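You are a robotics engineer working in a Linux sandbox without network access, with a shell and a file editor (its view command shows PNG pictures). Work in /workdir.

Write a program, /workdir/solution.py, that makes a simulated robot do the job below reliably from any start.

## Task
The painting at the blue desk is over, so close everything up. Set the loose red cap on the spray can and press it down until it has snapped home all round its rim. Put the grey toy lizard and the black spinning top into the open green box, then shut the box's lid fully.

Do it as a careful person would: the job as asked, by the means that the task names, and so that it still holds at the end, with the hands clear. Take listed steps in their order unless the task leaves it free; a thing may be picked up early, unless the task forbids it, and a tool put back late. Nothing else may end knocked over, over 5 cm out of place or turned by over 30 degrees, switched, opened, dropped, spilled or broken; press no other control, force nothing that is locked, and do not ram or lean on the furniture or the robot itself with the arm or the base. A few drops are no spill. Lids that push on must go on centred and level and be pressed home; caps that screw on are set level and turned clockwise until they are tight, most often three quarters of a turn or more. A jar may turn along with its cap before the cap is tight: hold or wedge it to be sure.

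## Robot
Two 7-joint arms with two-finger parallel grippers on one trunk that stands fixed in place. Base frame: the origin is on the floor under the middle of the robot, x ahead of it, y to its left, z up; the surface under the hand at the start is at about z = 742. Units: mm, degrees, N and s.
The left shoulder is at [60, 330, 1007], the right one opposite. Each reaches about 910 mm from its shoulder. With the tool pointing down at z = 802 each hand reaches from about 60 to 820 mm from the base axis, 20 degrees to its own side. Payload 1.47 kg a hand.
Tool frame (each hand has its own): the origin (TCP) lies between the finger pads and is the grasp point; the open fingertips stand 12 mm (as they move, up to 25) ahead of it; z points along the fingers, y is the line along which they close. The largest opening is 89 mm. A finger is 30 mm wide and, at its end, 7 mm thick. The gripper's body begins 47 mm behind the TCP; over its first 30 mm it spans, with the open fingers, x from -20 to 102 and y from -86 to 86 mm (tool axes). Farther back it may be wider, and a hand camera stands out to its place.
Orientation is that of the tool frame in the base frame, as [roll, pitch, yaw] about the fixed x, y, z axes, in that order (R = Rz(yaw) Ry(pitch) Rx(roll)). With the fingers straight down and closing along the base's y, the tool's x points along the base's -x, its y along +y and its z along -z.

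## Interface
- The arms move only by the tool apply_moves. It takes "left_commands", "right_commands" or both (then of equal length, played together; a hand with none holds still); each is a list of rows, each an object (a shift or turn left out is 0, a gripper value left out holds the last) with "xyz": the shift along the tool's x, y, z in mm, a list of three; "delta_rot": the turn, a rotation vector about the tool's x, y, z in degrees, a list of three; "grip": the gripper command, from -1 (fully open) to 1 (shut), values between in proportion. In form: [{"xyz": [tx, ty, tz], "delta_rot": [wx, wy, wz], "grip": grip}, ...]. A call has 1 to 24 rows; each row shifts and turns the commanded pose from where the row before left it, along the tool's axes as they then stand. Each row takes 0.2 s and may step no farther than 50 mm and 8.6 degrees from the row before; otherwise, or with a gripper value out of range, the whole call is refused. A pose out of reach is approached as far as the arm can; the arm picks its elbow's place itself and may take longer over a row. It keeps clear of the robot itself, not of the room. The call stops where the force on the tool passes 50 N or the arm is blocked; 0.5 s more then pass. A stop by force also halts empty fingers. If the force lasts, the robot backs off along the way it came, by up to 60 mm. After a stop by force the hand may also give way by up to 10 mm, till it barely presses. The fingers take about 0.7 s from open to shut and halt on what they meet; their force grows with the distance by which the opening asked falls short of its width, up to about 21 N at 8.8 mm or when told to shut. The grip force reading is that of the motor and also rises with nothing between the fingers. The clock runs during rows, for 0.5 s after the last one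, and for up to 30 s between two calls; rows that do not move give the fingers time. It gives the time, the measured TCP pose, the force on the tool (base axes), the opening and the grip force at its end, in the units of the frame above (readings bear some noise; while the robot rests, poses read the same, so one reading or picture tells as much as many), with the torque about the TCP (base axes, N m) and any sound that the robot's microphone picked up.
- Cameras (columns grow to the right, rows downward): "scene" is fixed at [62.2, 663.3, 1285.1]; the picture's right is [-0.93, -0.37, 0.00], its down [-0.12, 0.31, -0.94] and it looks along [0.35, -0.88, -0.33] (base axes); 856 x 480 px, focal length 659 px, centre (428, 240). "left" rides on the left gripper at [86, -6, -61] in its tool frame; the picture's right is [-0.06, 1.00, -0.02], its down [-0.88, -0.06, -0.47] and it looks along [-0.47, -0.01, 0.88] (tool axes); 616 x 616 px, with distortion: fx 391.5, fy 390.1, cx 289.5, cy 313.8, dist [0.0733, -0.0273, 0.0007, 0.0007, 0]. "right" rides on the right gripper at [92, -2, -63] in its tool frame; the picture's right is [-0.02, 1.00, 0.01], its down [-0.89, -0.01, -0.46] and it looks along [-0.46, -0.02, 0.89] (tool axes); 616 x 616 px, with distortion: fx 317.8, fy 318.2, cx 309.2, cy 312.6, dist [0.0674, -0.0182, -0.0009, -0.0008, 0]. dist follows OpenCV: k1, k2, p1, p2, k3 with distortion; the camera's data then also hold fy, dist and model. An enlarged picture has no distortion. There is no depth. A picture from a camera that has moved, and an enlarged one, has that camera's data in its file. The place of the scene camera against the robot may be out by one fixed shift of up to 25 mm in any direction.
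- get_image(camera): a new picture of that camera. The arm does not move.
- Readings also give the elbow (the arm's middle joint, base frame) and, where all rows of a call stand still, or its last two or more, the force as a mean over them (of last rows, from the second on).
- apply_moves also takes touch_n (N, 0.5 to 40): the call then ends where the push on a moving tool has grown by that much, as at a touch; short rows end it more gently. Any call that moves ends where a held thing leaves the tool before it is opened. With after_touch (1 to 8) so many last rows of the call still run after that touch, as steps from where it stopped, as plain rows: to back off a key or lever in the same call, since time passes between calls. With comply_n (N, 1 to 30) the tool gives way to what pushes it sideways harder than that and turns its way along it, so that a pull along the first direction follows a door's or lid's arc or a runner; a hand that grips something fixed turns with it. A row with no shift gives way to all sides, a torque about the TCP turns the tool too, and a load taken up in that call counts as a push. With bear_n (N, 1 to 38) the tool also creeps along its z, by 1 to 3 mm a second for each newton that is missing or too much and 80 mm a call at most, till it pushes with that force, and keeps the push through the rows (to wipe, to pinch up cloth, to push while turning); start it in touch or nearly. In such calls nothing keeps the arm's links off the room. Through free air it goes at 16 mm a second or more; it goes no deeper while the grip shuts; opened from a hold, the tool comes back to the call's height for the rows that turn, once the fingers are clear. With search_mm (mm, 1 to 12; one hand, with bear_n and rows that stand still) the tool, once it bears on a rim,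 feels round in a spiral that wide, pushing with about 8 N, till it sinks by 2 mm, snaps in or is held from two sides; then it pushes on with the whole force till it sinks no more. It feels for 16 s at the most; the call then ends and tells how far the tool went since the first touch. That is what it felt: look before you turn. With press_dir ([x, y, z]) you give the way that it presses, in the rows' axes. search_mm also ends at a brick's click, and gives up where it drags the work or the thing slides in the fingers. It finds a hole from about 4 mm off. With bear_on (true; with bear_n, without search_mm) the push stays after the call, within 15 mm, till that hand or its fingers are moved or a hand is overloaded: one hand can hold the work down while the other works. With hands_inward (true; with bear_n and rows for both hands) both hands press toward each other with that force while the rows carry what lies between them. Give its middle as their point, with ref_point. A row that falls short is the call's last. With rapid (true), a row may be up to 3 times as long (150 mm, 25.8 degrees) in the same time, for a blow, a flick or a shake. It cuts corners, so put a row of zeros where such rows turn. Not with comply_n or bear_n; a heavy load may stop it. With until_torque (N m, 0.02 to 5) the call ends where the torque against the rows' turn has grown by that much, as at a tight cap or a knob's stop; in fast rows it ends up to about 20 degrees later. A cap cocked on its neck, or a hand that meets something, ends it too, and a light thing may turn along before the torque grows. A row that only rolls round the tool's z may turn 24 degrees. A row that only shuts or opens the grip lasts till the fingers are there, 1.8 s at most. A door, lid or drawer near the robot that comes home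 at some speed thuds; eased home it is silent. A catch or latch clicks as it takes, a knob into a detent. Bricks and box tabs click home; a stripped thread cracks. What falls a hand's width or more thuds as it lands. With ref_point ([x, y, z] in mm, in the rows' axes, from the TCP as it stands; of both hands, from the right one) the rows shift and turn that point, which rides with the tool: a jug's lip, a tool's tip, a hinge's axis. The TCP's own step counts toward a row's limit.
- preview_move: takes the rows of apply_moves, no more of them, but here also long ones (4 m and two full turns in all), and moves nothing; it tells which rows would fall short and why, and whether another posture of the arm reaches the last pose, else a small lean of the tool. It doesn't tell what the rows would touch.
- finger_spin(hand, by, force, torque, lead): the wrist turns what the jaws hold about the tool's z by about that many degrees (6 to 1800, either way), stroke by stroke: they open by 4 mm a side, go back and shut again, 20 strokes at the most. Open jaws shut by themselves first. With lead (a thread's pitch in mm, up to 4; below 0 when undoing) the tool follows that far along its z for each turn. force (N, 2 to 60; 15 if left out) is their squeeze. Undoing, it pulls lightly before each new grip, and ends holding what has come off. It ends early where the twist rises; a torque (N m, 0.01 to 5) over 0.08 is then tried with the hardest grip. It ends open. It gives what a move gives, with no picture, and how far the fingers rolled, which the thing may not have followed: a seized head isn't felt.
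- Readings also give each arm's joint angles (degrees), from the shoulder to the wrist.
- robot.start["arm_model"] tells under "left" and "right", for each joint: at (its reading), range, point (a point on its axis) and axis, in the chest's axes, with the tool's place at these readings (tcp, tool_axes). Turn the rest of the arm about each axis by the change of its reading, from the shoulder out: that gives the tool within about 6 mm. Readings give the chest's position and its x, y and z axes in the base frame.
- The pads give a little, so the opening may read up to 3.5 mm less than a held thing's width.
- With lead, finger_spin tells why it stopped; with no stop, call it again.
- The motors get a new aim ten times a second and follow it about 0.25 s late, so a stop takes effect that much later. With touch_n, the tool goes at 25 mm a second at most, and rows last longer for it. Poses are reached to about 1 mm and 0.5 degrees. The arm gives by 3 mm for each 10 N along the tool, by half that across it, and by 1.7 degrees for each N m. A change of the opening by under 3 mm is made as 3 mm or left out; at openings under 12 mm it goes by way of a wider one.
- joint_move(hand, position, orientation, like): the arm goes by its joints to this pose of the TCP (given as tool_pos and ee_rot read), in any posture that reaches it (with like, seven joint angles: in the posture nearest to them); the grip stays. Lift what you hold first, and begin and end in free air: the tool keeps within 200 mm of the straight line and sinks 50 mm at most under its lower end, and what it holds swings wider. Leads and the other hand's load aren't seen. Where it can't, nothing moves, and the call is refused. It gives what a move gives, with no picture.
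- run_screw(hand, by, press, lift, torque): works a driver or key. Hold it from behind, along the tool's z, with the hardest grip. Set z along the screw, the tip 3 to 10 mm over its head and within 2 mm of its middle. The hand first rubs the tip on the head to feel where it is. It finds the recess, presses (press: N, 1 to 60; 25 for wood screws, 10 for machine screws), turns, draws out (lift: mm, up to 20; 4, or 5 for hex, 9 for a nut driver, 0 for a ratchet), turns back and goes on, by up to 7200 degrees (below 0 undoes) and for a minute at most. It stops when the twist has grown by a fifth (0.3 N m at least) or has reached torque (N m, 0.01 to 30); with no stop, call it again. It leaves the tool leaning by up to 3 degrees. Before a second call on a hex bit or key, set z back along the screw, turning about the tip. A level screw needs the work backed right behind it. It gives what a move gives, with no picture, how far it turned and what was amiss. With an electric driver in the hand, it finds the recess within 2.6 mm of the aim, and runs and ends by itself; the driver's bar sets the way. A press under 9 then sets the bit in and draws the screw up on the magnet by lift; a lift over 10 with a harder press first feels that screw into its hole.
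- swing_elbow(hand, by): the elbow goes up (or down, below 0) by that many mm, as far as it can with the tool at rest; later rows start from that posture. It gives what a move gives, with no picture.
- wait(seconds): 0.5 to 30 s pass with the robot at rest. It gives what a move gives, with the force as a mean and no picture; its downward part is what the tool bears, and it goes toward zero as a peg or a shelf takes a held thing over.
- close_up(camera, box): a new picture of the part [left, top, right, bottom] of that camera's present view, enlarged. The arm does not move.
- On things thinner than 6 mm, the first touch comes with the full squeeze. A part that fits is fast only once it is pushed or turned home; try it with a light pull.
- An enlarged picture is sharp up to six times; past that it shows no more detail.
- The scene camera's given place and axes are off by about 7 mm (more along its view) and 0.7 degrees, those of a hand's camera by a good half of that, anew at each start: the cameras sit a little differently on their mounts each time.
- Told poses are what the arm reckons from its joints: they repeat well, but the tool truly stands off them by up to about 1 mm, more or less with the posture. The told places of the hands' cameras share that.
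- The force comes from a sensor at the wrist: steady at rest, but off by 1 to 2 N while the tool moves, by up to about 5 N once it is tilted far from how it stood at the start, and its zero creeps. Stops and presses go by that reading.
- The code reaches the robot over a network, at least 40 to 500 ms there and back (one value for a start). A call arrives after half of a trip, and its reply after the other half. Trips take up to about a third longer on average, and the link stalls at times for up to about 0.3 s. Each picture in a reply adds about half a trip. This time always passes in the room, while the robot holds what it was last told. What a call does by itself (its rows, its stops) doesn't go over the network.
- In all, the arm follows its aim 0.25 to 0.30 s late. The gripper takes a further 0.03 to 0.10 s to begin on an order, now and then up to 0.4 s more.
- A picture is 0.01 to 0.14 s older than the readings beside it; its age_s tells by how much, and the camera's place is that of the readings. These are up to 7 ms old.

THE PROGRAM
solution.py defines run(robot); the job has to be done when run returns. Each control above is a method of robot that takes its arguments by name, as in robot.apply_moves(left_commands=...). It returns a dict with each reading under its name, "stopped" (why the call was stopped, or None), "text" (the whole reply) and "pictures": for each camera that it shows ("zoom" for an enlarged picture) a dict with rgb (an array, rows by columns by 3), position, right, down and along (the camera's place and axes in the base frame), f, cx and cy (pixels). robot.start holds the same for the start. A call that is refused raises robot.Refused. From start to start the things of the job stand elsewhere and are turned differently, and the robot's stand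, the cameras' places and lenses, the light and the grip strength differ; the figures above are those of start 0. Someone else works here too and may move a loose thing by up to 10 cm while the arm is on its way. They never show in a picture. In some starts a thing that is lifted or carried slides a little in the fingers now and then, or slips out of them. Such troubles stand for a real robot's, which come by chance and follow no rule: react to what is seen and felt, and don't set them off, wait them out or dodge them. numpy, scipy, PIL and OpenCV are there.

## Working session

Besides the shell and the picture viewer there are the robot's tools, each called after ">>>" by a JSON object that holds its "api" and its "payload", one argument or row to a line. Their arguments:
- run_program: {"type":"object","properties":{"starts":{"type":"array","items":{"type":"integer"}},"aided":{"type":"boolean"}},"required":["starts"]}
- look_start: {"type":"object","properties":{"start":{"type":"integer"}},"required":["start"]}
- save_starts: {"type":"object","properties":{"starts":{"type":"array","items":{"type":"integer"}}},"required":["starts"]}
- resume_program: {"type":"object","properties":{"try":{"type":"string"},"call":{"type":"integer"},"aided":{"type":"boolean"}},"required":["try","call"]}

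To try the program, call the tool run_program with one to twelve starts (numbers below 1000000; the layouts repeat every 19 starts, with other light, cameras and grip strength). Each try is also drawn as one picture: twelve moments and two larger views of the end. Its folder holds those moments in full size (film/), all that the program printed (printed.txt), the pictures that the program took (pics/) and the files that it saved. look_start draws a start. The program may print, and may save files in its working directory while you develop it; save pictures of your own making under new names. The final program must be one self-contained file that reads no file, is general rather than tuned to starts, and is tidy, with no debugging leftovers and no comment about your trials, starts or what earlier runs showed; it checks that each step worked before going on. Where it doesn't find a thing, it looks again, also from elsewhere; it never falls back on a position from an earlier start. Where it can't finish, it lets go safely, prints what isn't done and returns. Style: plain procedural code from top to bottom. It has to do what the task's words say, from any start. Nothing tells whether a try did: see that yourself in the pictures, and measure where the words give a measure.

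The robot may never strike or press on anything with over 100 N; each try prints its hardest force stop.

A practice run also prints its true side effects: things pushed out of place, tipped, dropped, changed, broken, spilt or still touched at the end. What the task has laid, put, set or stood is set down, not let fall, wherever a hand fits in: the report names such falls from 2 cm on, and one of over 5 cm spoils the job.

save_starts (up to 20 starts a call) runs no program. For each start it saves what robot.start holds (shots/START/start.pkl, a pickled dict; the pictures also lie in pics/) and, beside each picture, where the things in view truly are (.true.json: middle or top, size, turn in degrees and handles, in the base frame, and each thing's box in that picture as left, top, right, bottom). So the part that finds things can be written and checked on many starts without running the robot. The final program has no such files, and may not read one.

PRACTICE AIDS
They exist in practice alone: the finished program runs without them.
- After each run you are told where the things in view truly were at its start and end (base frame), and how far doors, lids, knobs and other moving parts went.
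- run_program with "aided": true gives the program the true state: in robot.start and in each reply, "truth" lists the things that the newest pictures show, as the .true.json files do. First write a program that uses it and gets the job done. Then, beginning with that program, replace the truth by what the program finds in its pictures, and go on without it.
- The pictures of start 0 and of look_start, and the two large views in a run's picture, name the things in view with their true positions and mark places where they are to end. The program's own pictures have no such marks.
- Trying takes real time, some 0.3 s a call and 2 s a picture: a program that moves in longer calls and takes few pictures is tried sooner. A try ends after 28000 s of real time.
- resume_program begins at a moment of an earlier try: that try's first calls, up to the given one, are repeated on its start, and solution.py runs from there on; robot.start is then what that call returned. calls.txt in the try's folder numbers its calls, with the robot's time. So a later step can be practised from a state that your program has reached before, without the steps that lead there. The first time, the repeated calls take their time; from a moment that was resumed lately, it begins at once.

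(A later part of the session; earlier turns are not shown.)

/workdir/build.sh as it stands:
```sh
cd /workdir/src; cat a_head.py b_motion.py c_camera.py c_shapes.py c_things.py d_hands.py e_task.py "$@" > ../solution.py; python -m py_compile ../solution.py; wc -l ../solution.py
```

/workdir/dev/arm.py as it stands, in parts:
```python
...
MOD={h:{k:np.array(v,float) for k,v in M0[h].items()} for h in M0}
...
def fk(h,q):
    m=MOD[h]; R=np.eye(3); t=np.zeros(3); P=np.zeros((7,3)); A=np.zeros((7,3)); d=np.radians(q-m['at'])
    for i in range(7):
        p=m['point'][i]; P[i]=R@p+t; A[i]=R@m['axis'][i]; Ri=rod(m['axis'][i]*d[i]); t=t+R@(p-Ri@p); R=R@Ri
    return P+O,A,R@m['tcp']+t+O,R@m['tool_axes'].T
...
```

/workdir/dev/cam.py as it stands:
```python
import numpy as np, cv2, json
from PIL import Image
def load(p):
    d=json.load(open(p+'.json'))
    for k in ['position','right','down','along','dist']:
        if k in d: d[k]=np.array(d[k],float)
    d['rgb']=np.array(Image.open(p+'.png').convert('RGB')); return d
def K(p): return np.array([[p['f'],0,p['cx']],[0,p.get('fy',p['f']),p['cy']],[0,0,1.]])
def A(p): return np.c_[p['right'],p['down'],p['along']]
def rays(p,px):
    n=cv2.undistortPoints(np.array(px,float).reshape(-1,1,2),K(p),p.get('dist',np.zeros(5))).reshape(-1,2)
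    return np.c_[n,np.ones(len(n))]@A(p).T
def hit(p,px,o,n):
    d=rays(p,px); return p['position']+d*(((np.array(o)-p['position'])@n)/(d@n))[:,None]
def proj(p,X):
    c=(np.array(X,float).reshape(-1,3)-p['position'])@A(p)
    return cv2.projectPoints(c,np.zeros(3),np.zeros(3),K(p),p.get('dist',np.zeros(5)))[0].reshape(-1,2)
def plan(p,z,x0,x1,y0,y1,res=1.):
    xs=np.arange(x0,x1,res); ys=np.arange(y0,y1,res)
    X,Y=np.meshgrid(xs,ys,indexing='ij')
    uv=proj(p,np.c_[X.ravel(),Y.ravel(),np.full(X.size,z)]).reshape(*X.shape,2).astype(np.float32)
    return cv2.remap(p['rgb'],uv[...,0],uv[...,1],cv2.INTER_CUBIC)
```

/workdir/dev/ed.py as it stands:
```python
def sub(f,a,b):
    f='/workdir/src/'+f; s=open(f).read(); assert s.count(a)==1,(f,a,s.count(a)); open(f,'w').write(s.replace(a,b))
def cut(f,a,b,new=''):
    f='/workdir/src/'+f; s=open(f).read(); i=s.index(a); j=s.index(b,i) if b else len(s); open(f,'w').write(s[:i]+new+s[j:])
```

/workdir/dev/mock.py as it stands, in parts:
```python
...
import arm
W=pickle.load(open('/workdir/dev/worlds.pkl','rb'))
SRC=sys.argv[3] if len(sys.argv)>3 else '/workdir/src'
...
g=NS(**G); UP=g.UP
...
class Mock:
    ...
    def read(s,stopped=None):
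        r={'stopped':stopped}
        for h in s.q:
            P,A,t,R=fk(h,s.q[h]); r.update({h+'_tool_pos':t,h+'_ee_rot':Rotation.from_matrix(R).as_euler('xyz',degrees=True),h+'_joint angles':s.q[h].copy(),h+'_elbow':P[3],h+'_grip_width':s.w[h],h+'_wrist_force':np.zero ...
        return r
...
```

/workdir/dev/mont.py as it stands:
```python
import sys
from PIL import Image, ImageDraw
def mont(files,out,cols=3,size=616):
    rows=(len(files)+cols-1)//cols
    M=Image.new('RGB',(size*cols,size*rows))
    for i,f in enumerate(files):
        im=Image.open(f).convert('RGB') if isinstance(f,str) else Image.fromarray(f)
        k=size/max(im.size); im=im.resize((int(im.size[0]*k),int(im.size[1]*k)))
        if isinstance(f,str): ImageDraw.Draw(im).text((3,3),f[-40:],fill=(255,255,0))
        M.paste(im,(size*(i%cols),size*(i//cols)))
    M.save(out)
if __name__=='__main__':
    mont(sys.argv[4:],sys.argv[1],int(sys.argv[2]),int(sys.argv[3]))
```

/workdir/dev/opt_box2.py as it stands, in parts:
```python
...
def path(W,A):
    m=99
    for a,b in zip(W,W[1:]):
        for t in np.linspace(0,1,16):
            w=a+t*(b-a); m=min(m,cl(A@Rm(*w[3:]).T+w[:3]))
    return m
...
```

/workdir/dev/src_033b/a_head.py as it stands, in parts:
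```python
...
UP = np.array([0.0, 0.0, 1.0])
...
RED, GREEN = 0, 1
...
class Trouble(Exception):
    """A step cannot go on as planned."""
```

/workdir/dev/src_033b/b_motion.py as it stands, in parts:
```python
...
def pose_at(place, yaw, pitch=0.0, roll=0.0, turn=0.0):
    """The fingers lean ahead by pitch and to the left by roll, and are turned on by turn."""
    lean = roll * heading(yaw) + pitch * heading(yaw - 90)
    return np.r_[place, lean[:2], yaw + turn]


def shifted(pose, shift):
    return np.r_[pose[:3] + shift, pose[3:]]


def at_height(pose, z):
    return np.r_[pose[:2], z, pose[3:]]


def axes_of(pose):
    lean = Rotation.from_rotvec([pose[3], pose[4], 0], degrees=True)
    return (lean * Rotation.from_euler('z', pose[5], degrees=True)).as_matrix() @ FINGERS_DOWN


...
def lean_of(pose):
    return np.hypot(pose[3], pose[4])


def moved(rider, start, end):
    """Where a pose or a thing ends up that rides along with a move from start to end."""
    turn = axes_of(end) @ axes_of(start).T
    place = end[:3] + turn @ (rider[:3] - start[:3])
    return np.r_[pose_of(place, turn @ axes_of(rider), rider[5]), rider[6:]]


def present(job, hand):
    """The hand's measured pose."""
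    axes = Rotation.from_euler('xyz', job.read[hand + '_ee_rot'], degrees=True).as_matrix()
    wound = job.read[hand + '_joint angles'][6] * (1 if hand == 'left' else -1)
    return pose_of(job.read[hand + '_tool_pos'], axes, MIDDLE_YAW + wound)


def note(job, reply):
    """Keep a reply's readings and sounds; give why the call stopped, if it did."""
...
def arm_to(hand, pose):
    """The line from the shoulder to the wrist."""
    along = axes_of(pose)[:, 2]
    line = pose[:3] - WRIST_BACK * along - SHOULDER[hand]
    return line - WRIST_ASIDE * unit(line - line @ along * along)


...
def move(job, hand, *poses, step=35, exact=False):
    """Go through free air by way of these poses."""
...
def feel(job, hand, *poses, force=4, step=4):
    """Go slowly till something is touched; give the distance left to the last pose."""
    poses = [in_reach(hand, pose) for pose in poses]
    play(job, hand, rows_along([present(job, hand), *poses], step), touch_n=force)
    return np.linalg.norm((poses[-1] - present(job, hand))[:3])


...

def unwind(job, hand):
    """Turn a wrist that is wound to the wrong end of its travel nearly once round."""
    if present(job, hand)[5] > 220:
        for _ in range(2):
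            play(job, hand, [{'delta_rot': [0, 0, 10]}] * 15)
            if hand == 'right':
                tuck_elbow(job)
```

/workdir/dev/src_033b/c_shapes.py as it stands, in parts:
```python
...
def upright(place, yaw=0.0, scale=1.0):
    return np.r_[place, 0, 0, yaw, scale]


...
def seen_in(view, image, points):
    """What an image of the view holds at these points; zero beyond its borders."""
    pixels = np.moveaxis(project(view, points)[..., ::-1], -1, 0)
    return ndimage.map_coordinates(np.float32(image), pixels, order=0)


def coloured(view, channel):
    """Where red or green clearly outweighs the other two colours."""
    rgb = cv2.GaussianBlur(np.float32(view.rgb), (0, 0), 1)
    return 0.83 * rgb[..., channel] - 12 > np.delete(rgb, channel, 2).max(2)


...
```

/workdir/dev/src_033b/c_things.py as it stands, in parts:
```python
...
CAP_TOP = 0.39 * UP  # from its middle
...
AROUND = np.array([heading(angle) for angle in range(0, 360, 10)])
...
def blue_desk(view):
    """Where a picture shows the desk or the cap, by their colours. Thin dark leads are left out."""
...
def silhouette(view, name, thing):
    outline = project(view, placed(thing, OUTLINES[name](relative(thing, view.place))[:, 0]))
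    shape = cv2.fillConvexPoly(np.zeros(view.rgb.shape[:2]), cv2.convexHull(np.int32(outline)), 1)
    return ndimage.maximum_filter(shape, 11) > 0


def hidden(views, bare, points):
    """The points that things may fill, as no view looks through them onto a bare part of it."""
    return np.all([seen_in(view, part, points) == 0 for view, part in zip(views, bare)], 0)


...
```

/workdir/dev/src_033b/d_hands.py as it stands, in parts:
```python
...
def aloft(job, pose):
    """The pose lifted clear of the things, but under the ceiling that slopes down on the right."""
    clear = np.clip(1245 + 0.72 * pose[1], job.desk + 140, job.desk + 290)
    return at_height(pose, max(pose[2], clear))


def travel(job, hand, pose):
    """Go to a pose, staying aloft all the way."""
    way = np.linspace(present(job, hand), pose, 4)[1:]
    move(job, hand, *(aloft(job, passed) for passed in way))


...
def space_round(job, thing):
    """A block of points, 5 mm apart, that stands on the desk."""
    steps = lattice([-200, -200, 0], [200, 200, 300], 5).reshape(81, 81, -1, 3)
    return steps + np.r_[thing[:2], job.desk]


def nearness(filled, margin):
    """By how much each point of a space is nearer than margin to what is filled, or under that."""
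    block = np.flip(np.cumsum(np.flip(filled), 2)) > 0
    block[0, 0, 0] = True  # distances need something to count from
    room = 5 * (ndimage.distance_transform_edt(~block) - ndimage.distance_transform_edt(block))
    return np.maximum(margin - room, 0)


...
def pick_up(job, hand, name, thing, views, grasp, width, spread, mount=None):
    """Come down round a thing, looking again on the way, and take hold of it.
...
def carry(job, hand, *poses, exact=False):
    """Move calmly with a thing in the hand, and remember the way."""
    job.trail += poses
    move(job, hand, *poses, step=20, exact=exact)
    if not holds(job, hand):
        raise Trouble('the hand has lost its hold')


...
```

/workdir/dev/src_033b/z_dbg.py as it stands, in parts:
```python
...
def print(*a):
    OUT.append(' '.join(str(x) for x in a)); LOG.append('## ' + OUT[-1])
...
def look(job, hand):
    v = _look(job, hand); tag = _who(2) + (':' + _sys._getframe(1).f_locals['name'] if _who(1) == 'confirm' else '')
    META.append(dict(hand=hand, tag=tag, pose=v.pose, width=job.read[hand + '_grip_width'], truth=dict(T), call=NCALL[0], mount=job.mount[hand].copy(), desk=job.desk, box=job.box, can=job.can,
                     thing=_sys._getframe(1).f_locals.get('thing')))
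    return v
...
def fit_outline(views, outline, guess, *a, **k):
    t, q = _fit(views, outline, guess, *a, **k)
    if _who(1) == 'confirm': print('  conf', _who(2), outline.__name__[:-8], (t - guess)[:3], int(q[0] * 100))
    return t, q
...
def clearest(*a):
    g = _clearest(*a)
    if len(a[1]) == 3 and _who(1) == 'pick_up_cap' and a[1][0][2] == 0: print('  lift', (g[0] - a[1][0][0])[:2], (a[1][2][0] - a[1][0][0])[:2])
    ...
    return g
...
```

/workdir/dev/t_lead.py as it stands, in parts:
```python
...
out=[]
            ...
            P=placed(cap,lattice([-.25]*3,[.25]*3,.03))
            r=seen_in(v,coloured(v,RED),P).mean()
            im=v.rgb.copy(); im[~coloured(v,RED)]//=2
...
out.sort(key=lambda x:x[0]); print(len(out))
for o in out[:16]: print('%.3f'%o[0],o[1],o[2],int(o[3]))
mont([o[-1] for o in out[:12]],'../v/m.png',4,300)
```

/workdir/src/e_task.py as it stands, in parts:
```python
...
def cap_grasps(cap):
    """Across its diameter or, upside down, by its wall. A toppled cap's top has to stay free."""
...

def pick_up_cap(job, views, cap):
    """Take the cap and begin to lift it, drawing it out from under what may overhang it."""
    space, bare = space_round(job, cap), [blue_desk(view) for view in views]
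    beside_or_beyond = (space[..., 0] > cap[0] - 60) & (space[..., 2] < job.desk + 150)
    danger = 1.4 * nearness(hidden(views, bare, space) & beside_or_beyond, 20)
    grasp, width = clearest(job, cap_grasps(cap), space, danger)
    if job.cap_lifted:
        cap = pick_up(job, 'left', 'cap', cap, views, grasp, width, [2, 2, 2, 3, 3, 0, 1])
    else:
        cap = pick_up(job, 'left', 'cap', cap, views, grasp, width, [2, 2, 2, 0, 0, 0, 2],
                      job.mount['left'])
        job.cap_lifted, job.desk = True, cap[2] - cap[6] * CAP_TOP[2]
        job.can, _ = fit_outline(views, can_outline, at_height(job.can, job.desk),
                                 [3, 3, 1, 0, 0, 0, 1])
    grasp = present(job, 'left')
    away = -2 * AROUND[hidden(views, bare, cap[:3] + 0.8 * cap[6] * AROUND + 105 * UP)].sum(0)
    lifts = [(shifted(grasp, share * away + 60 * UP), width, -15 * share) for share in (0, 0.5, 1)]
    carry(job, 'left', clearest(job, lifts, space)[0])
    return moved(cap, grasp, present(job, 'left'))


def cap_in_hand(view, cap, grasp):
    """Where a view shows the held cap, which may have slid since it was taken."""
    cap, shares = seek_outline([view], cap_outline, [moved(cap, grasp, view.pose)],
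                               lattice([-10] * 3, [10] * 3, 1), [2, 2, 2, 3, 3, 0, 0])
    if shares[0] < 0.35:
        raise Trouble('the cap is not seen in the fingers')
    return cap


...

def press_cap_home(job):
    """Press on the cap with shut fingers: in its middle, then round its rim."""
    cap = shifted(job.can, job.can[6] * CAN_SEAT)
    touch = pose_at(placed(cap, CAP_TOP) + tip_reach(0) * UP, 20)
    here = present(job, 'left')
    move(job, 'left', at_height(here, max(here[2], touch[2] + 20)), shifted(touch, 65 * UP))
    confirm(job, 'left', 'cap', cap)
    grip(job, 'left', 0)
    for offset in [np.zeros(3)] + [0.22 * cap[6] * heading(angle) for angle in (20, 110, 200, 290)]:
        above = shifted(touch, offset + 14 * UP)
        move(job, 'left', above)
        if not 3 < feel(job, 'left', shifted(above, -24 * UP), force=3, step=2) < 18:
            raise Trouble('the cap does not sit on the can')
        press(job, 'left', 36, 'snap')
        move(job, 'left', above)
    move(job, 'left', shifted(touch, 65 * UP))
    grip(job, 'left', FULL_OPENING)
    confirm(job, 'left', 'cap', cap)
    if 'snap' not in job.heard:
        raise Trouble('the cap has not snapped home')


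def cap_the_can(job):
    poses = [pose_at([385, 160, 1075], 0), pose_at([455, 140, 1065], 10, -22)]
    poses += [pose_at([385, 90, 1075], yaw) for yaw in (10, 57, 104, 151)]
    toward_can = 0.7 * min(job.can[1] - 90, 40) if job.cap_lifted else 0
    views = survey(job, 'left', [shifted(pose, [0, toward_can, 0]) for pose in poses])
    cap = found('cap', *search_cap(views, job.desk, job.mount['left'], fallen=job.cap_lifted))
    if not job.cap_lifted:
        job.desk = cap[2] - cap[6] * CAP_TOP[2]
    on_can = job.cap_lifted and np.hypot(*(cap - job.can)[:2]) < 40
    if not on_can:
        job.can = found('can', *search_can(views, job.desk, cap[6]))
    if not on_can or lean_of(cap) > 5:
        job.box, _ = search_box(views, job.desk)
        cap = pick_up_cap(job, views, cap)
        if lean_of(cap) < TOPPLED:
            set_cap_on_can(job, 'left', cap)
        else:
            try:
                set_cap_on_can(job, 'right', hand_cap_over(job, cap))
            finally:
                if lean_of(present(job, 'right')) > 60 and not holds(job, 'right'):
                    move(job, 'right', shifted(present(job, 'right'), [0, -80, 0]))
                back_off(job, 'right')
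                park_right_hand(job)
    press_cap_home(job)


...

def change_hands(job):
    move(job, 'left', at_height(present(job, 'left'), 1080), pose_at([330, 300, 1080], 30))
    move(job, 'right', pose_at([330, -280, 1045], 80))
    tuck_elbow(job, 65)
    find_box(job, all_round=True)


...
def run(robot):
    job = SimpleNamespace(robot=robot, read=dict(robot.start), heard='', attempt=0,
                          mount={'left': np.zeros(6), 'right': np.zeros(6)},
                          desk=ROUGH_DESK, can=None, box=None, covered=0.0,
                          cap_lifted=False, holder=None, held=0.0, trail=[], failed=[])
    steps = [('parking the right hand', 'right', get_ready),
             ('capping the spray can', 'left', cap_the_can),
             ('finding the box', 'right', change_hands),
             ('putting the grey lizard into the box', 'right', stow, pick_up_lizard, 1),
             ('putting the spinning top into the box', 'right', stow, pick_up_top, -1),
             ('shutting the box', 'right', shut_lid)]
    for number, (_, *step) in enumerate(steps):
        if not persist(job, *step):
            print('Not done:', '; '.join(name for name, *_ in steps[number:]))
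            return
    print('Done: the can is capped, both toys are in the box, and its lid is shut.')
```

View /workdir/v/m.png

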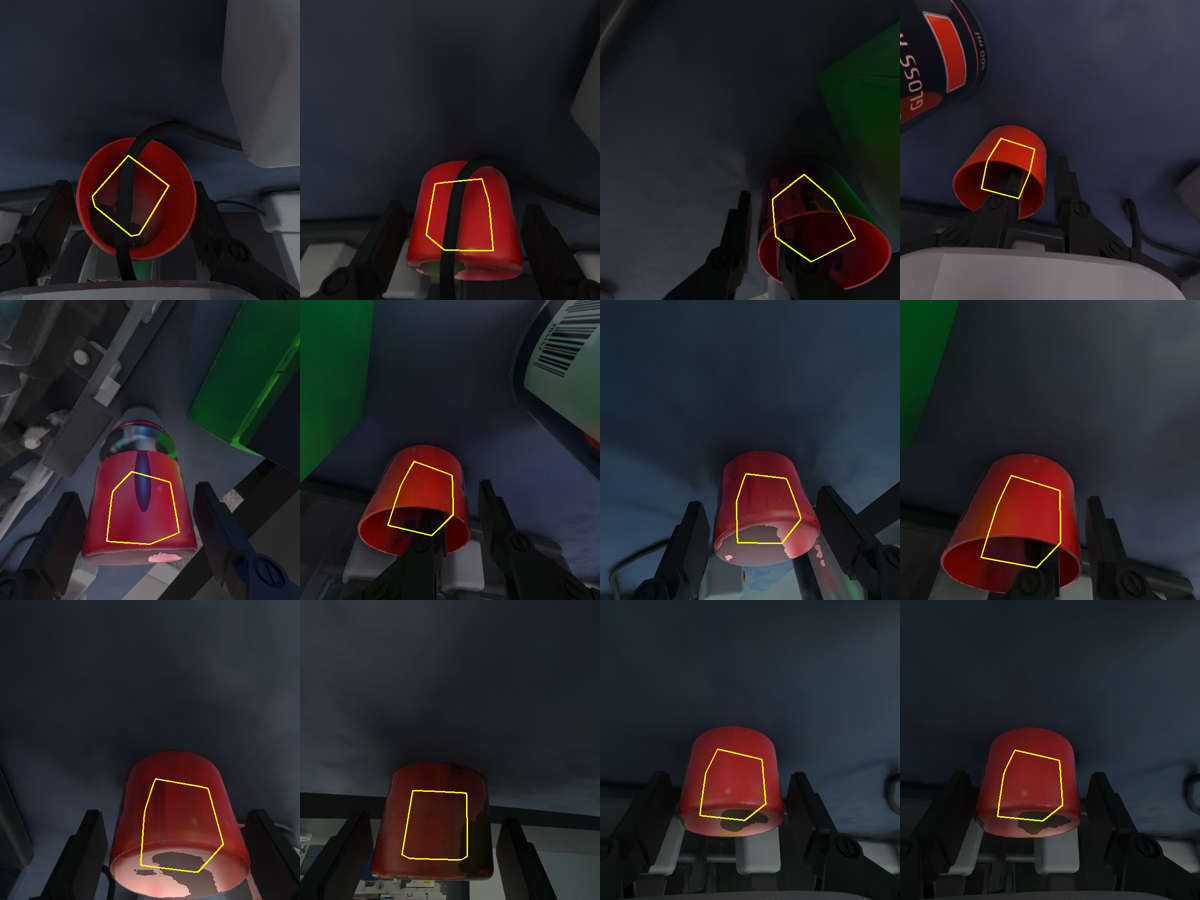

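```bash
cd /workdir/dev; export OMP_NUM_THREADS=1; python - <<'E'
s=open('t_lead.py').read()
s=s.replace("r=seen_in(v,coloured(v,RED),P).mean()","sz=np.bincount(ndimage.label(coloured(v,RED)&silhouette(v,'cap',cap))[0].ravel())[1:]; r=sz.max()/sz.sum()").replace("out[:16]","out[:8]")
open('t_lead.py','w').write(s)
E
python t_lead.py
cat > t_twist.py <<'E'
import sys; sys.argv=sys.argv[:1]
from mock import *
T,S=W[list(W)[0]]
def one(seed):
    rng=np.random.default_rng(seed); r=Mock(S,rng,0); r.things={'box':g.upright([400,-100,745])}; r.q['left']=np.array([29,-7,7,107,0,79,-1.])
    job=NS(robot=r,read=r.read(),heard='',desk=745,attempt=1)
    pose=g.pose_at([rng.uniform(230,600),rng.uniform(-150,380),790],rng.uniform(-25,305) if seed%2 else rng.uniform(-25,40),pitch:=rng.choice(range(-30,31,10)))
    ok=1
    try:
        g.travel(job,'left',g.aloft(job,g.shifted(pose,[-35,0,0]))); g.move(job,'left',g.aloft(job,pose)); g.move(job,'left',pose); qg=r.q['left'].copy()
        g.move(job,'left',g.shifted(pose,[-8,4,60])); g.move(job,'left',g.aloft(job,pose))
    except g.Trouble: ok=0; qg=r.q['left'].copy()
    try: g.travel(job,'left',g.pose_at([385,160,1075],0)); g.travel(job,'left',g.pose_at([455,140,1065],10,-22))
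    except g.Trouble: ok-=2
    q=r.q['left']; line=g.arm_to('left',pose); a=g.axes_of(pose)[:,2]
    return np.r_[pose[[0,1,5]],pitch,ok,np.hypot(*line[:2]),np.linalg.norm(line-351*a),np.min([x[2][:7] for x in r.rec]),qg,q]
if __name__=='__main__':
    import multiprocessing as mp
    R=np.array(mp.Pool(2).map(one,range(2400))); np.save('twist.npy',R)
    q=R[:,-7:]; bad=(q[:,5]<20)|(abs(q[:,4])>60)|(R[:,4]<0); wound=(abs(q[:,2])>90)&~bad
    print('bad',bad.sum(),'wound',wound.sum(),'unreached',(R[:,4]%2==0).sum())
    for k,n,e in((5,'horizontal span',range(0,420,20)),(6,'virtual elbow',range(200,560,20))):
        print(n)
        for a in e:
            m=(R[:,k]>=a)&(R[:,k]<a+20)
            if m.any(): print(' ',a,m.sum(),'bad',(bad&m).sum(),'wound',(wound&m).sum(),'unr',((R[:,4]%2==0)&m).sum(),end=' |')
        print()
E
time python t_twist.py
```

```text
87
0.630 023_start24 17 181
0.656 034_start63 24 89
0.950 024_start32 17 0
0.967 031_start55 8 0
0.975 024_start30 17 29
0.993 022_start31 25 0
0.994 030_start40 8 0
0.995 033_start61 17 0multiprocessing.pool.RemoteTraceback: 
"""
Traceback (most recent call last):
  File "/workdir/dev/t_twist.py", line 10, in one
    g.travel(job,'left',g.aloft(job,g.shifted(pose,[-35,0,0]))); g.move(job,'left',g.aloft(job,pose)); g.move(job,'left',pose); qg=r.q['left'].copy()
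    ~~~~~~~~^^^^^^^^^^^^^^^^^^^^^^^^^^^^^^^^^^^^^^^^^^^^^^^^^^^
  File "d_hands", line 53, in travel
  File "b_motion", line 118, in move
  File "b_motion", line 75, in play
  File "/workdir/dev/mock.py", line 54, in apply_moves
    s.mark(h,tg)
    ~~~~~~^^^^^^
  File "/workdir/dev/mock.py", line 41, in mark
    s.rec.append((h,tg,np.r_[m,bc,min(ceil(P[3]),ceil(P[4]))-52,ceil(t+HP@R.T).min(),swivel(P)*(1 if h=='right' else -1)],t))
                                      ~~~~^^^^^^
  File "/workdir/dev/mock.py", line 16, in ceil
    y=(p[...,:2]-ROOM['o'])@ROOM['y']+53
                 ~~~~^^^^^
KeyError: 'o'
"""

The above exception was the direct cause of the following exception:

Traceback (most recent call last):
  File "/workdir/dev/t_twist.py", line 19, in <module>
    R=np.array(mp.Pool(2).map(one,range(2400))); np.save('twist.npy',R)
               ~~~~~~~~~~~~~~^^^^^^^^^^^^^^^^^
KeyError: 'o'

real	0m3.523s
user	0m2.392s
sys	0m1.143s
```

```bash
cd /workdir/dev; export OMP_NUM_THREADS=1; sed -i 's/^def one(seed):/ROOM.update(o=np.zeros(2),y=np.array([0,1.]),z=742)\ndef one(seed):/' t_twist.py; time python t_twist.py; python -c "
from arm import *
print(MOD['left']['range']); P,A,t,R=fk('left',np.array([29,-7,7,107,0,79,-1.])); print(P,t)"
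```

```text
bad 9 wound 20 unreached 4
horizontal span
  0 4 bad 2 wound 1 unr 0 |  20 3 bad 0 wound 1 unr 0 |  40 7 bad 0 wound 1 unr 1 |  60 14 bad 0 wound 0 unr 0 |  80 20 bad 0 wound 0 unr 0 |  100 24 bad 0 wound 0 unr 0 |  120 34 bad 0 wound 0 unr 0 |  140 44 bad 0 wound 0 unr 0 |  160 63 bad 1 wound 0 unr 0 |  180 61 bad 0 wound 0 unr 0 |  200 64 bad 0 wound 0 unr 0 |  220 95 bad 2 wound 0 unr 1 |  240 90 bad 2 wound 0 unr 0 |  260 97 bad 0 wound 0 unr 0 |  280 109 bad 1 wound 0 unr 1 |  300 99 bad 1 wound 0 unr 1 |  320 144 bad 0 wound 1 unr 0 |  340 135 bad 0 wound 0 unr 0 |  360 126 bad 0 wound 0 unr 0 |  380 126 bad 0 wound 1 unr 0 |  400 134 bad 0 wound 1 unr 0 |
virtual elbow
  260 32 bad 5 wound 0 unr 1 |  280 34 bad 1 wound 0 unr 1 |  300 39 bad 2 wound 2 unr 0 |  320 53 bad 0 wound 1 unr 1 |  340 57 bad 0 wound 0 unr 0 |  360 91 bad 0 wound 0 unr 0 |  380 80 bad 0 wound 0 unr 0 |  400 104 bad 0 wound 0 unr 0 |  420 120 bad 1 wound 0 unr 1 |  440 110 bad 0 wound 0 unr 0 |  460 116 bad 0 wound 0 unr 0 |  480 118 bad 0 wound 1 unr 0 |  500 138 bad 0 wound 1 unr 0 |  520 140 bad 0 wound 0 unr 0 |  540 156 bad 0 wound 0 unr 0 |
[[-175.  175.]
 [-116.  118.]
 [-175.  175.]
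 [  -3.  181.]
 [-175.  175.]
 [ -95.  178.]
 [-175.  175.]]
[[  60.   330.  1007. ]
 [  60.   330.  1007. ]
 [  28.7  347.4 1297.8]
 [  70.9  316.7 1304.1]
 [ 354.7  110.5 1320.7]
 [ 354.7  110.5 1320.7]
 [ 418.3   66.1 1225. ]] [ 421.6   66.4 1075.2]
real	1m11.013s
user	2m11.737s
sys	0m1.372s
```

```bash
cd /workdir/dev; export OMP_NUM_THREADS=1; python - <<'E'
from data import *
import re
o=[]
for d in sorted(glob.glob('../runs/0[23]*')):
    if not os.path.exists(d+'/meta.pkl') or int(d[8:11])<25: continue
    M=pickle.load(open(d+'/meta.pkl','rb'))
    for i,m in enumerate(M):
        if m['tag']=='pick_up:cap' and m.get('thing') is not None and len(m['thing'])==7 and m['pose'][2]-m['thing'][2]<30:
            p=m['pose']; o.append((int(np.linalg.norm(arm_to('left',p)-351*axes_of(p)[:,2])),d[8:],i,np.int32(p[[0,1,5]]),int(lean_of(p)+.5)))
o.sort(key=lambda x:x[0]); print(len(o))
for x in o[:22]: print(*x)
R=np.load('twist.npy'); q=R[:,-7:]; bad=(q[:,5]<20)|(abs(q[:,4])>60)|(R[:,4]<0); print(np.int32(R[bad][:,:15]))
E
```

```text
39
267 027_start38 8 [447 139 -20] 30
268 025_start38 8 [447 138 -19] 30
270 034_start58 17 [398 187  -3] 30
279 030_start49 8 [441  86 -20] 30
279 034_start63 24 [449 234 -25] 30
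368 030_start49 17 [457  87 -19] 20
383 029_start42 17 [405  37 -19] 20
385 030_start47 8 [414 137  12] 20
394 029_start43 8 [478 129   4] 20
394 034_start62 8 [476 129   4] 20
395 033_start62 8 [477 129   3] 20
397 034_start63 8 [415 161  19] 20
412 027_start33 8 [513 198  19] 20
414 034_start52 8 [514 196  20] 20
416 031_start52 8 [513 197  20] 20
417 025_start33 8 [514 197  20] 20
418 031_start53 8 [370 201  20] 10
432 028_start42 18 [388  83 -19] 10
432 034_start61 8 [388  82 -20] 10
433 031_start51 8 [419 152  11] 10
437 033_start61 8 [388  81 -12] 10
443 028_start44 8 [418 162  19] 10
[[ 528  372   19   30   -1  284  295    0   19   17  -32  133 -112   -4  -56]
 [ 471  236  -22   30   -2  234  274    0   93   -1  -96  140 -124  -14  -77]
 [ 473  162  -17   30   -1  257  276    0   12   13    2  134 -136   -2  -46]
 [ 420  273   -9   30   -1  175  262    0  160   -2 -153  146 -175    0   -7]
 [ 455  183  -19   10   -2  304  433    0   47  118 -139  165  175  164 -175]
 [ 488  262  166  -30   -1  244  273    0 -133  -18  127  152  -56  -25   45]
 [ 480  313   -9   30   -1  232  271    0  168   -8 -173  160  -19  -19 -174]
 [ 233  253  171  -30    1   13  318    0   60  -72  -74  178  -66   68   48]
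 [ 240  250  -14   30    1   13  312    0   58  -67  -73  178  -64   61 -141]]
```

```bash
cd /workdir; sed -n '84,88p;110,115p' runs/034_start63/calls.txt | cut -c1-150; cat > solution.py <<'E'
def run(robot):
    s = robot.start
    print(s['left_tool_pos'], s['left_joint angles'])
    for pos in ([394, 131, 1075], [300, 100, 1100]):
        try:
            r = robot.joint_move(hand='left', position=pos, orientation=[180, 0, -160], like=[35, -10, 0, 110, 0, 80, -120])
            print(r['text'][:900])
            break
        except robot.Refused as e:
            print('refused', e)
E
```

```text
84 152.3 s apply_moves
85 153.7 s wait
86 153.8 s get_image
87 168.2 s apply_moves
88 173.8 s apply_moves
110 220.6 s apply_moves
111 224.1 s apply_moves
112 225.9 s apply_moves
113 227.0 s apply_moves
114 228.3 s wait
115 228.4 s get_image
```

>>> {"api": "resume_program", "payload": {
  "try": "034_start63",
  "call": 113,
  "aided": true
}}

```text
start 63: the program ran to its end; ended at 232 s after 1 calls; force stops 1, the hardest at 52 N; side effects: none; picture: runs/035_start63/film.png
truly, at the start (base frame, mm): spray can middle [323.0, 51.0, 846.0], turned -105.0 degrees; toy lizard middle [619.0, -415.0, 756.0], turned -90.0 degrees; green parts box inside top [348.0, -101.0, 754.0], turned -94.0 degrees; spinning top middle [599.0, -280.0, 777.0], turned -20.0 degrees; green parts box lid middle [400.0, -105.0, 930.0], turned to 112.0 degrees (shut 0.0, open 112.0); spool feeder lid middle [627.0, 39.0, 943.0], turned to -0.0 degrees (shut 0.0, open 72.0); green parts box middle [345.0, -101.0, 811.0], turned -94.0 degrees; filament spool middle [641.0, 84.0, 873.0], turned -4.0 degrees; filament spool middle [636.0, -4.0, 873.0], turned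 -4.0 degrees; lid middle [420.0, 164.0, 778.0], turned -118.0 degrees; filament spool middle [647.0, 171.0, 873.0], turned 175.0 degrees; gantry lead middle [481.0, 291.0, 830.0]
truly, at the end (base frame, mm): spray can middle [323.0, 51.0, 846.0], turned -105.0 degrees; toy lizard middle [619.0, -415.0, 756.0], turned -90.0 degrees; green parts box inside top [348.0, -101.0, 754.0], turned -94.0 degrees; spinning top middle [599.0, -280.0, 777.0], turned -20.0 degrees; green parts box lid middle [400.0, -105.0, 930.0], turned to 112.0 degrees (shut 0.0, open 112.0); model tower middle [486.0, -452.0, 783.0], turned -111.0 degrees; gantry lead middle [447.0, 274.0, 880.0]; model tower middle [452.0, -546.0, 783.0], turned -31.0 degrees; black tray middle [488.0, -506.0, 776.0], turned -111.0 degrees; model tree middle [508.0, -513.0, 787.0], turned -71.0 degrees; spool feeder lid middle [627.0, 39.0, 943.0], turned to -0.0 degrees (shut 0.0, open 72.0); toy lizard middle [538.0, -392.0, 756.0], turned -34.0 degrees; filament spool middle [641.0, 84.0, 873.0], turned -4.0 degrees; lid middle [255.0, 63.0, 785.0], turned -83.0 degrees; filament spool middle [647.0, 171.0, 873.0], turned 175.0 degrees; brass nozzle middle [594.0, -338.0, 758.0], turned -89.0 degrees
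truly, parts that move: green parts box lid turns from 0 (shut) to 112 (open) degrees: 112 at the start, 112 to 112 on the way, 112 at the end; spool feeder lid turns from 0 (shut) to 72 (open) degrees: -0 at the start, -0 to -0 on the way, -0 at the end; open printer preheat button slides from 0 (shut) to 3 (open) mm: -0 at the start, -0 to -0 on the way, -0 at the end; open printer stop button slides from 0 (shut) to 3 (open) mm: -0 at the start, -0 to -0 on the way, -0 at the end; open printer start button slides from 0 (shut) to 3 (open) mm: -0 at the start, -0 to -0 on the way, -0 at the end; open printer next file button slides from 0 (shut) to 3 (open) mm: -0 at the start, -0 to -0 on the way, -0 at the end; open printer power switch turns from 0 (shut) to 50 (open) degrees: 50 at the start, 50 to 50 on the way, 50 at the end; open printer gantry slides from -112 (shut) to 100 (open) mm: -0.1 at the start, -0.3 to -0.1 on the way, -0.3 at the end
[394.3, 131.6, 1074.5] [83.8, 31.7, -83.7, 85.7, -148.7, -90.4, -2.0]
clock: 231.9
left_tool_pos: [394.1, 130.7, 1075.5]
left_ee_rot: [-179.9, 0.0, -160.0]
left_wrist_force: [-0.3, 0.5, 0.3]
left_ft_torque: [-0.08, -0.03, 0.0]
left_grip_width: 88.9
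left_grasp_force: 0.1
left_joint angles: [37.9, -17.6, -6.0, 117.0, -1.8, 80.5, -127.5]
left_elbow: [33.0, 358.1, 1302.1]
right_tool_pos: [330.8, -400.4, 955.5]
right_ee_rot: [-179.7, 0.3, -140.1]
right_wrist_force: [-0.3, 0.5, 0.2]
right_ft_torque: [-0.07, -0.03, 0.0]
right_grip_width: 88.9
right_grasp_force: 0.1
right_joint angles: [-69.0, -55.5, 43.2, 150.0, 35.4, 78.8, 91.4]
right_elbow: [15.1, -112.0, 1204.1]
chest position: [-0.0, 0.0, 1006.8]
chest axes: [[1.0, 0.0, 0.0], [0.0, 1.0, 0.0], [0.0, 0.0, 1.0]]
stops so far: 1, the hardest at 52 N
```

```bash
cd /workdir/dev; export OMP_NUM_THREADS=1; python - <<'E'
import pickle,numpy as np
W=pickle.load(open('worlds.pkl','rb')); Q=np.array([S['left_joint angles'] for T,S in W.values()]); print(len(Q),Q.min(0),Q.max(0))
from ed import *
sub('b_motion.py','''def unwind(job, hand):''','''def untwist_left_arm(job):
    """Bring a shoulder or wrist that a steep grasp has turned over back to its usual posture."""
    if np.abs(job.read['left_joint angles'])[[2, 4]].max() > 100:
        place = [370, 130, 1075]
        feel(job, 'left', pose_at(place, 20), force=10, step=8)
        note(job, job.robot.joint_move(hand='left', position=place, orientation=[180, 0, -160],
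                                       like=[35, -10, 0, 110, 0, 80, -120]))


def unwind(job, hand):''')
sub('c_things.py','''def hidden(views, bare, points):''','''def cap_is_crossed(view, cap):
    """Whether something, such as a lead, runs right across the cap and cuts its red in two."""
    patches, _ = ndimage.label(coloured(view, RED) & silhouette(view, 'cap', cap))
    sizes = np.bincount(patches[patches > 0], minlength=1)
    return sizes.max() < 0.88 * sizes.sum()


def hidden(views, bare, points):''')
cut('e_task.py','def pick_up_cap','def cap_in_hand','''def draw_cap_clear(job, cap):
    """A lead is caught between the fingers: draw the cap back to where it stood at first."""
    grasp = present(job, 'left')
    way = np.r_[(job.cap_place - cap[:3])[:2], 8]
    feel(job, 'left', shifted(grasp, 8 * UP), shifted(grasp, way), force=6)
    job.trail = [at_height(present(job, 'left'), grasp[2])] * 2
    raise Trouble('something lies across the cap, which has to be taken anew')


def pick_up_cap(job, views, cap):
    """Take the cap and begin to lift it, drawing it out from under what may overhang it."""
    space, bare = space_round(job, cap), [blue_desk(view) for view in views]
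    beside_or_beyond = (space[..., 0] > cap[0] - 60) & (space[..., 2] < job.desk + 150)
    danger = 1.4 * nearness(hidden(views, bare, space) & beside_or_beyond, 20)
    grasp, width = clearest(job, cap_grasps(cap), space, danger)
    if job.cap_lifted:
        cap = pick_up(job, 'left', 'cap', cap, views, grasp, width, [2, 2, 2, 3, 3, 0, 1])
    else:
        cap = pick_up(job, 'left', 'cap', cap, views, grasp, width, [2, 2, 2, 0, 0, 0, 2],
                      job.mount['left'])
        job.cap_lifted, job.desk = True, cap[2] - cap[6] * CAP_TOP[2]
        job.can, _ = fit_outline(views, can_outline, at_height(job.can, job.desk),
                                 [3, 3, 1, 0, 0, 0, 1])
    strayed = np.linalg.norm(cap[:3] - job.cap_place) > 40 and cap[2] < job.desk + 60
    if strayed and cap_is_crossed(look(job, 'left'), cap):
        draw_cap_clear(job, cap)
    grasp = present(job, 'left')
    away = -2 * AROUND[hidden(views, bare, cap[:3] + 0.8 * cap[6] * AROUND + 105 * UP)].sum(0)
    lifts = [(shifted(grasp, share * away + 60 * UP), width, -15 * share) for share in (0, 0.5, 1)]
    carry(job, 'left', clearest(job, lifts, space)[0])
    return moved(cap, grasp, present(job, 'left'))


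''')
sub('e_task.py','''def cap_the_can(job):
''','''def cap_the_can(job):
    untwist_left_arm(job)
''')
sub('e_task.py','''    if not job.cap_lifted:
        job.desk = cap[2] - cap[6] * CAP_TOP[2]
''','''    if job.cap_place is None:
        job.cap_place, job.desk = cap[:3], cap[2] - cap[6] * CAP_TOP[2]
''')
sub('e_task.py','''    press_cap_home(job)

''','''    press_cap_home(job)
    move(job, 'left', at_height(present(job, 'left'), 1080), pose_at([330, 300, 1080], 30))

''')
sub('e_task.py','''def change_hands(job):
    move(job, 'left', at_height(present(job, 'left'), 1080), pose_at([330, 300, 1080], 30))
''','''def change_hands(job):
''')
sub('e_task.py','''covered=0.0,
                          cap_lifted''','''covered=0.0, cap_place=None,
                          cap_lifted''')
E
cd ..; bash build.sh z_dbg.py; sed -n '36,42p;60,68p' runs/034_start63/calls.txt; python - <<'E'
import pickle
M=pickle.load(open('/workdir/runs/034_start63/meta.pkl','rb')); m=M[16]; print(m['mount'].tolist(),m['desk'],m['can'].tolist(),m['box'].tolist())
E
```

```text
59 [   0.   -23.3  -24.8   66.7   -9.7   80.  -147.7] [  65.3   16.7   36.2  111.5    6.8  105.2 -126.1]
1298 ../solution.py
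36 65.5 s get_image
37 68.0 s apply_moves
38 69.8 s apply_moves
39 72.4 s apply_moves
40 73.6 s apply_moves
41 74.9 s apply_moves
42 75.9 s apply_moves
60 107.9 s apply_moves
61 112.7 s apply_moves
62 114.8 s apply_moves
63 120.8 s apply_moves
64 122.1 s wait
65 122.3 s get_image
66 124.6 s apply_moves
67 130.0 s apply_moves
68 134.2 s apply_moves
[0.503506571286777, 1.780864087058719, -10.215428963426548, 0.0492095480595723, 0.0564824877036231, -0.2062650052724112] 752.1537275244557 [322.3065765821924, 50.497401726031185, 753.2289041656934, 0.0, 0.0, 0.0, 70.2480007754854] [347.89559594922224, -101.653309309759, 750.3894971723477, 0.0, 0.0, -3.3963382544796907, 1.0287098179984597]
```

```bash
cd /workdir; cat > src/z_preset.py <<'E'
ONLY_CAP = True
def get_ready(job):
    job.mount['left'] = np.array([0.5035, 1.7809, -10.2154, 0.0492, 0.0565, -0.2063]); job.desk = 752.15; job.cap_lifted = True
    job.can = np.array([322.3, 50.5, 753.2, 0, 0, 0, 70.25]); job.cap_place = np.array([419, 163, 778.])
E
bash build.sh z_dbg.py z_preset.py
```

```text
1302 ../solution.py
```

>>> {"api": "resume_program", "payload": {
  "try": "034_start63",
  "call": 66,
  "aided": true
}}

```text
start 63: the program crashed; ended at 125 s after 0 calls; force stops 0; side effects: none; picture: runs/036_start63/film.png
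truly, at the start (base frame, mm): spray can middle [323.0, 51.0, 846.0], turned -105.0 degrees; toy lizard middle [619.0, -415.0, 756.0], turned -90.0 degrees; green parts box inside top [348.0, -101.0, 754.0], turned -94.0 degrees; spinning top middle [599.0, -280.0, 777.0], turned -20.0 degrees; green parts box lid middle [400.0, -105.0, 930.0], turned to 112.0 degrees (shut 0.0, open 112.0); spool feeder lid middle [627.0, 39.0, 943.0], turned to -0.0 degrees (shut 0.0, open 72.0); green parts box middle [345.0, -101.0, 811.0], turned -94.0 degrees; filament spool middle [641.0, 84.0, 873.0], turned -4.0 degrees; filament spool middle [636.0, -4.0, 873.0], turned -4.0 degrees; lid middle [420.0, 164.0, 778.0], turned -118.0 degrees; filament spool middle [647.0, 171.0, 873.0], turned 175.0 degrees; gantry lead middle [481.0, 291.0, 830.0]
truly, at the end (base frame, mm): spray can middle [323.0, 51.0, 846.0], turned -105.0 degrees; toy lizard middle [619.0, -415.0, 756.0], turned -90.0 degrees; green parts box inside top [348.0, -101.0, 754.0], turned -94.0 degrees; spinning top middle [599.0, -280.0, 777.0], turned -20.0 degrees; green parts box lid middle [400.0, -105.0, 930.0], turned to 112.0 degrees (shut 0.0, open 112.0); gantry lead middle [479.0, 292.0, 830.0]; model tower middle [486.0, -452.0, 783.0], turned -111.0 degrees; lid middle [454.0, 234.0, 786.0], turned 55.0 degrees; model tower middle [452.0, -546.0, 783.0], turned -31.0 degrees; filament spool middle [647.0, 171.0, 873.0], turned 175.0 degrees; black tray middle [488.0, -506.0, 776.0], turned -111.0 degrees; spool feeder lid middle [627.0, 39.0, 943.0], turned to -0.0 degrees (shut 0.0, open 72.0); model tree middle [508.0, -513.0, 787.0], turned -71.0 degrees; toy lizard middle [538.0, -392.0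, 756.0], turned -34.0 degrees; filament spool middle [641.0, 84.0, 873.0], turned -4.0 degrees; open printer preheat button middle [355.0, 322.0, 776.0], slid to -0.0 (shut 0.0, open 3.0)
truly, parts that move: green parts box lid turns from 0 (shut) to 112 (open) degrees: 112 at the start, 112 to 112 on the way, 112 at the end; spool feeder lid turns from 0 (shut) to 72 (open) degrees: -0 at the start, -0 to -0 on the way, -0 at the end; open printer preheat button slides from 0 (shut) to 3 (open) mm: -0 at the start, -0 to -0 on the way, -0 at the end; open printer stop button slides from 0 (shut) to 3 (open) mm: -0 at the start, -0 to -0 on the way, -0 at the end; open printer start button slides from 0 (shut) to 3 (open) mm: -0 at the start, -0 to -0 on the way, -0 at the end; open printer next file button slides from 0 (shut) to 3 (open) mm: -0 at the start, -0 to -0 on the way, -0 at the end
Traceback (most recent call last):
  File "solution.py", line 1292, in run
    rng = np.random.default_rng(int(robot.start['pictures']['left']['rgb'].sum()))
                                    ~~~~~~~~~~~~~~~~~~~~~~~^^^^^^^^
KeyError: 'left'
```

```bash
cd /workdir/dev; python sm.py 036; grep -E "lid:|## cap_the" ../runs/036_start63/log.txt | sed -E 's/ e\[[^]]*\]//' | cut -c1-200 | head -50
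```

```text
Traceback (most recent call last):
  File "/workdir/dev/sm.py", line 4, in <module>
    for l in open(d+'/out.txt').read().split('\n'):
             ~~~~^^^^^^^^^^^^^^
FileNotFoundError: [Errno 2] No such file or directory: '/workdir/runs/036_start63/out.txt'
grep: ../runs/036_start63/log.txt: No such file or directory
```

```bash
cd /workdir; sed -i "s/int(robot.start\['pictures'\]\['left'\]\['rgb'\].sum())/int(abs(sum(robot.start['left_joint angles'])) * 1000)/" src/z_dbg.py; bash build.sh z_dbg.py z_preset.py
```

```text
1302 ../solution.py
```

>>> {"api": "resume_program", "payload": {
  "try": "034_start63",
  "call": 66,
  "aided": true
}}

```text
start 63: the program ran to its end; ended at 219 s after 43 calls; force stops 2, the hardest at 61 N; side effects: printer lead was pushed out of place; printer lead is still touched; picture: runs/037_start63/film.png
truly, at the start (base frame, mm): spray can middle [323.0, 51.0, 846.0], turned -105.0 degrees; toy lizard middle [619.0, -415.0, 756.0], turned -90.0 degrees; green parts box inside top [348.0, -101.0, 754.0], turned -94.0 degrees; spinning top middle [599.0, -280.0, 777.0], turned -20.0 degrees; green parts box lid middle [400.0, -105.0, 930.0], turned to 112.0 degrees (shut 0.0, open 112.0); spool feeder lid middle [627.0, 39.0, 943.0], turned to -0.0 degrees (shut 0.0, open 72.0); green parts box middle [345.0, -101.0, 811.0], turned -94.0 degrees; filament spool middle [641.0, 84.0, 873.0], turned -4.0 degrees; filament spool middle [636.0, -4.0, 873.0], turned -4.0 degrees; lid middle [420.0, 164.0, 778.0], turned -118.0 degrees; filament spool middle [647.0, 171.0, 873.0], turned 175.0 degrees; gantry lead middle [481.0, 291.0, 830.0]
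truly, at the end (base frame, mm): spray can middle [323.0, 51.0, 846.0], turned -105.0 degrees; toy lizard middle [619.0, -415.0, 756.0], turned -90.0 degrees; spinning top middle [599.0, -280.0, 777.0], turned -20.0 degrees; gantry lead middle [481.0, 308.0, 930.0]; lid middle [434.0, 203.0, 786.0], turned 65.0 degrees; model tower middle [486.0, -452.0, 783.0], turned -111.0 degrees; model tower middle [452.0, -546.0, 783.0], turned -31.0 degrees; filament spool middle [647.0, 171.0, 873.0], turned 175.0 degrees; black tray middle [488.0, -506.0, 776.0], turned -111.0 degrees; spool feeder lid middle [627.0, 39.0, 943.0], turned to -0.0 degrees (shut 0.0, open 72.0); model tree middle [508.0, -513.0, 787.0], turned -71.0 degrees; filament spool middle [641.0, 84.0, 873.0], turned -4.0 degrees; toy lizard middle [538.0, -392.0, 756.0], turned -34.0 degrees; filament spool middle [636.0, -4.0, 873.0], turned -4.0 degrees; spool feeder dry button middle [470.0, -146.0, 785.0], slid to -0.0 (shut 0.0, open 3.0); green parts box middle [345.0, -101.0, 811.0], turned -94.0 degrees
truly, parts that move: green parts box lid turns from 0 (shut) to 112 (open) degrees: 112 at the start, 112 to 112 on the way, 112 at the end; spool feeder lid turns from 0 (shut) to 72 (open) degrees: -0 at the start, -0 to -0 on the way, -0 at the end; open printer preheat button slides from 0 (shut) to 3 (open) mm: -0 at the start, -0 to -0 on the way, -0 at the end; open printer gantry slides from -112 (shut) to 100 (open) mm: -0 at the start, -0 to -0 on the way, -0 at the end; spool feeder dry button slides from 0 (shut) to 3 (open) mm: -0 at the start, -0 to -0 on the way, -0 at the end; open printer power switch turns from 0 (shut) to 50 (open) degrees: 50 at the start, 50 to 50 on the way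, 50 at the end
```

```bash
cd /workdir/dev; python sm.py 037; grep -E "lid:|## cap_the" ../runs/037_start63/log.txt | sed -E 's/ e\[[^]]*\]//' | cut -c1-200 | head -50
```

```text
037_start63 Fcap96(t90) Fcan85 G(447,234 y-25 l30 w70) cap96 cap93 cap33 f23.6 <<something lies across the cap, which has to be taken anew>>
   f9.9 <<stopped in row 12 (left hand): the force on the tool passed its limit at 61 N (the reading>>
   <<stopped in row 3 (left hand): the force on the tool passed its limit at 53 N (the readings>>
   <<Not done>>
1 apply_moves left t130.0 [410.9, 169.0, 1062.6] [179.4, 4.0, -61.7] w82.1 F[0.4, -0.4, 0.3] q[21, -15, 3, 116, 0, 82, -36]   | lid: 454 234 786 t90 y55 | spray can: 323 51 846 t0 y-105 | grey: 619 -4
5 get_image left   | green parts box lid: 400 -105 930 n112
33 wait right   | lid: 456 233 785 t90 y56
35 apply_moves left t201.0 [448.2, 234.1, 796.4] [180.0, 30.1, 155.3] w69.5 F[-0.7, 1.4, 2.9] q[156, -5, -153, 164, -26, -19, -175]   | lid: 459 229 785 t90 y65
38 apply_moves left t207.2 [425.9, 185.5, 804.9] [-179.7, 29.9, 155.4] w69.5 F[2.1, 3.7, 1.7] q[164, -1, -147, 166, -11, -17, -176] stopped in row 19 (left hand): the force  | lid: 436 180 793 t91 y65
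## cap_the_can: something lies across the cap, which has to be taken anew
39 apply_moves left t208.2 [424.0, 185.6, 824.5] [-179.8, 29.9, 155.4] w69.5 F[0.8, 2.2, -1.0] q[165, 4, -156, 164, -46, -13, -147]   | lid: 434 181 813 t91 y65
40 apply_moves left t211.5 [426.0, 185.7, 806.3] [-179.8, 29.9, 155.4] w69.5 F[0.6, 2.6, -0.1] q[87, 14, -82, 160, -61, -25, -129] stopped in row 7 (left hand): the force   | lid: 436 181 795 t91 y65
41 apply_moves left t213.3 [425.7, 185.4, 805.6] [-179.7, 29.9, 155.3] w78.1 F[0.1, 1.9, -0.3] q[87, 15, -81, 160, -61, -25, -129]   | lid: 427 188 786 t90 y65
42 apply_moves left t216.7 [428.8, 201.4, 999.0] [-177.4, 29.7, 157.1] w80.3 F[1.9, 4.4, -4.5] q[112, 33, -124, 130, -122, -57, -62] stopped in row 12 (left hand): the force  | lid: 434 203 786 t90 y6
```

```bash
cd /workdir; ls runs/037_start63/film runs/037_start63/pics | grep -v json | tr '\n' ' '; F=runs/037_start63/film; python dev/mont.py v/m.png 2 640 $(ls $F/*.png | tail -4 | head -3) $(ls runs/037_start63/pics/*.png | tail -1)
```

```text
runs/037_start63/film: 00_122s.png 01_130s.png 02_138s.png 03_138s.png 04_146s.png 05_168s.png 06_182s.png 07_192s.png 08_202s.png 09_202s.png 10_213s.png 11_219s.png  runs/037_start63/pics: 091_left.png 095_left.png 098_left.png 102_left.png 105_left.png 108_left.png 116_left.png 119_left.png 125_left.png 129_left.png 
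```

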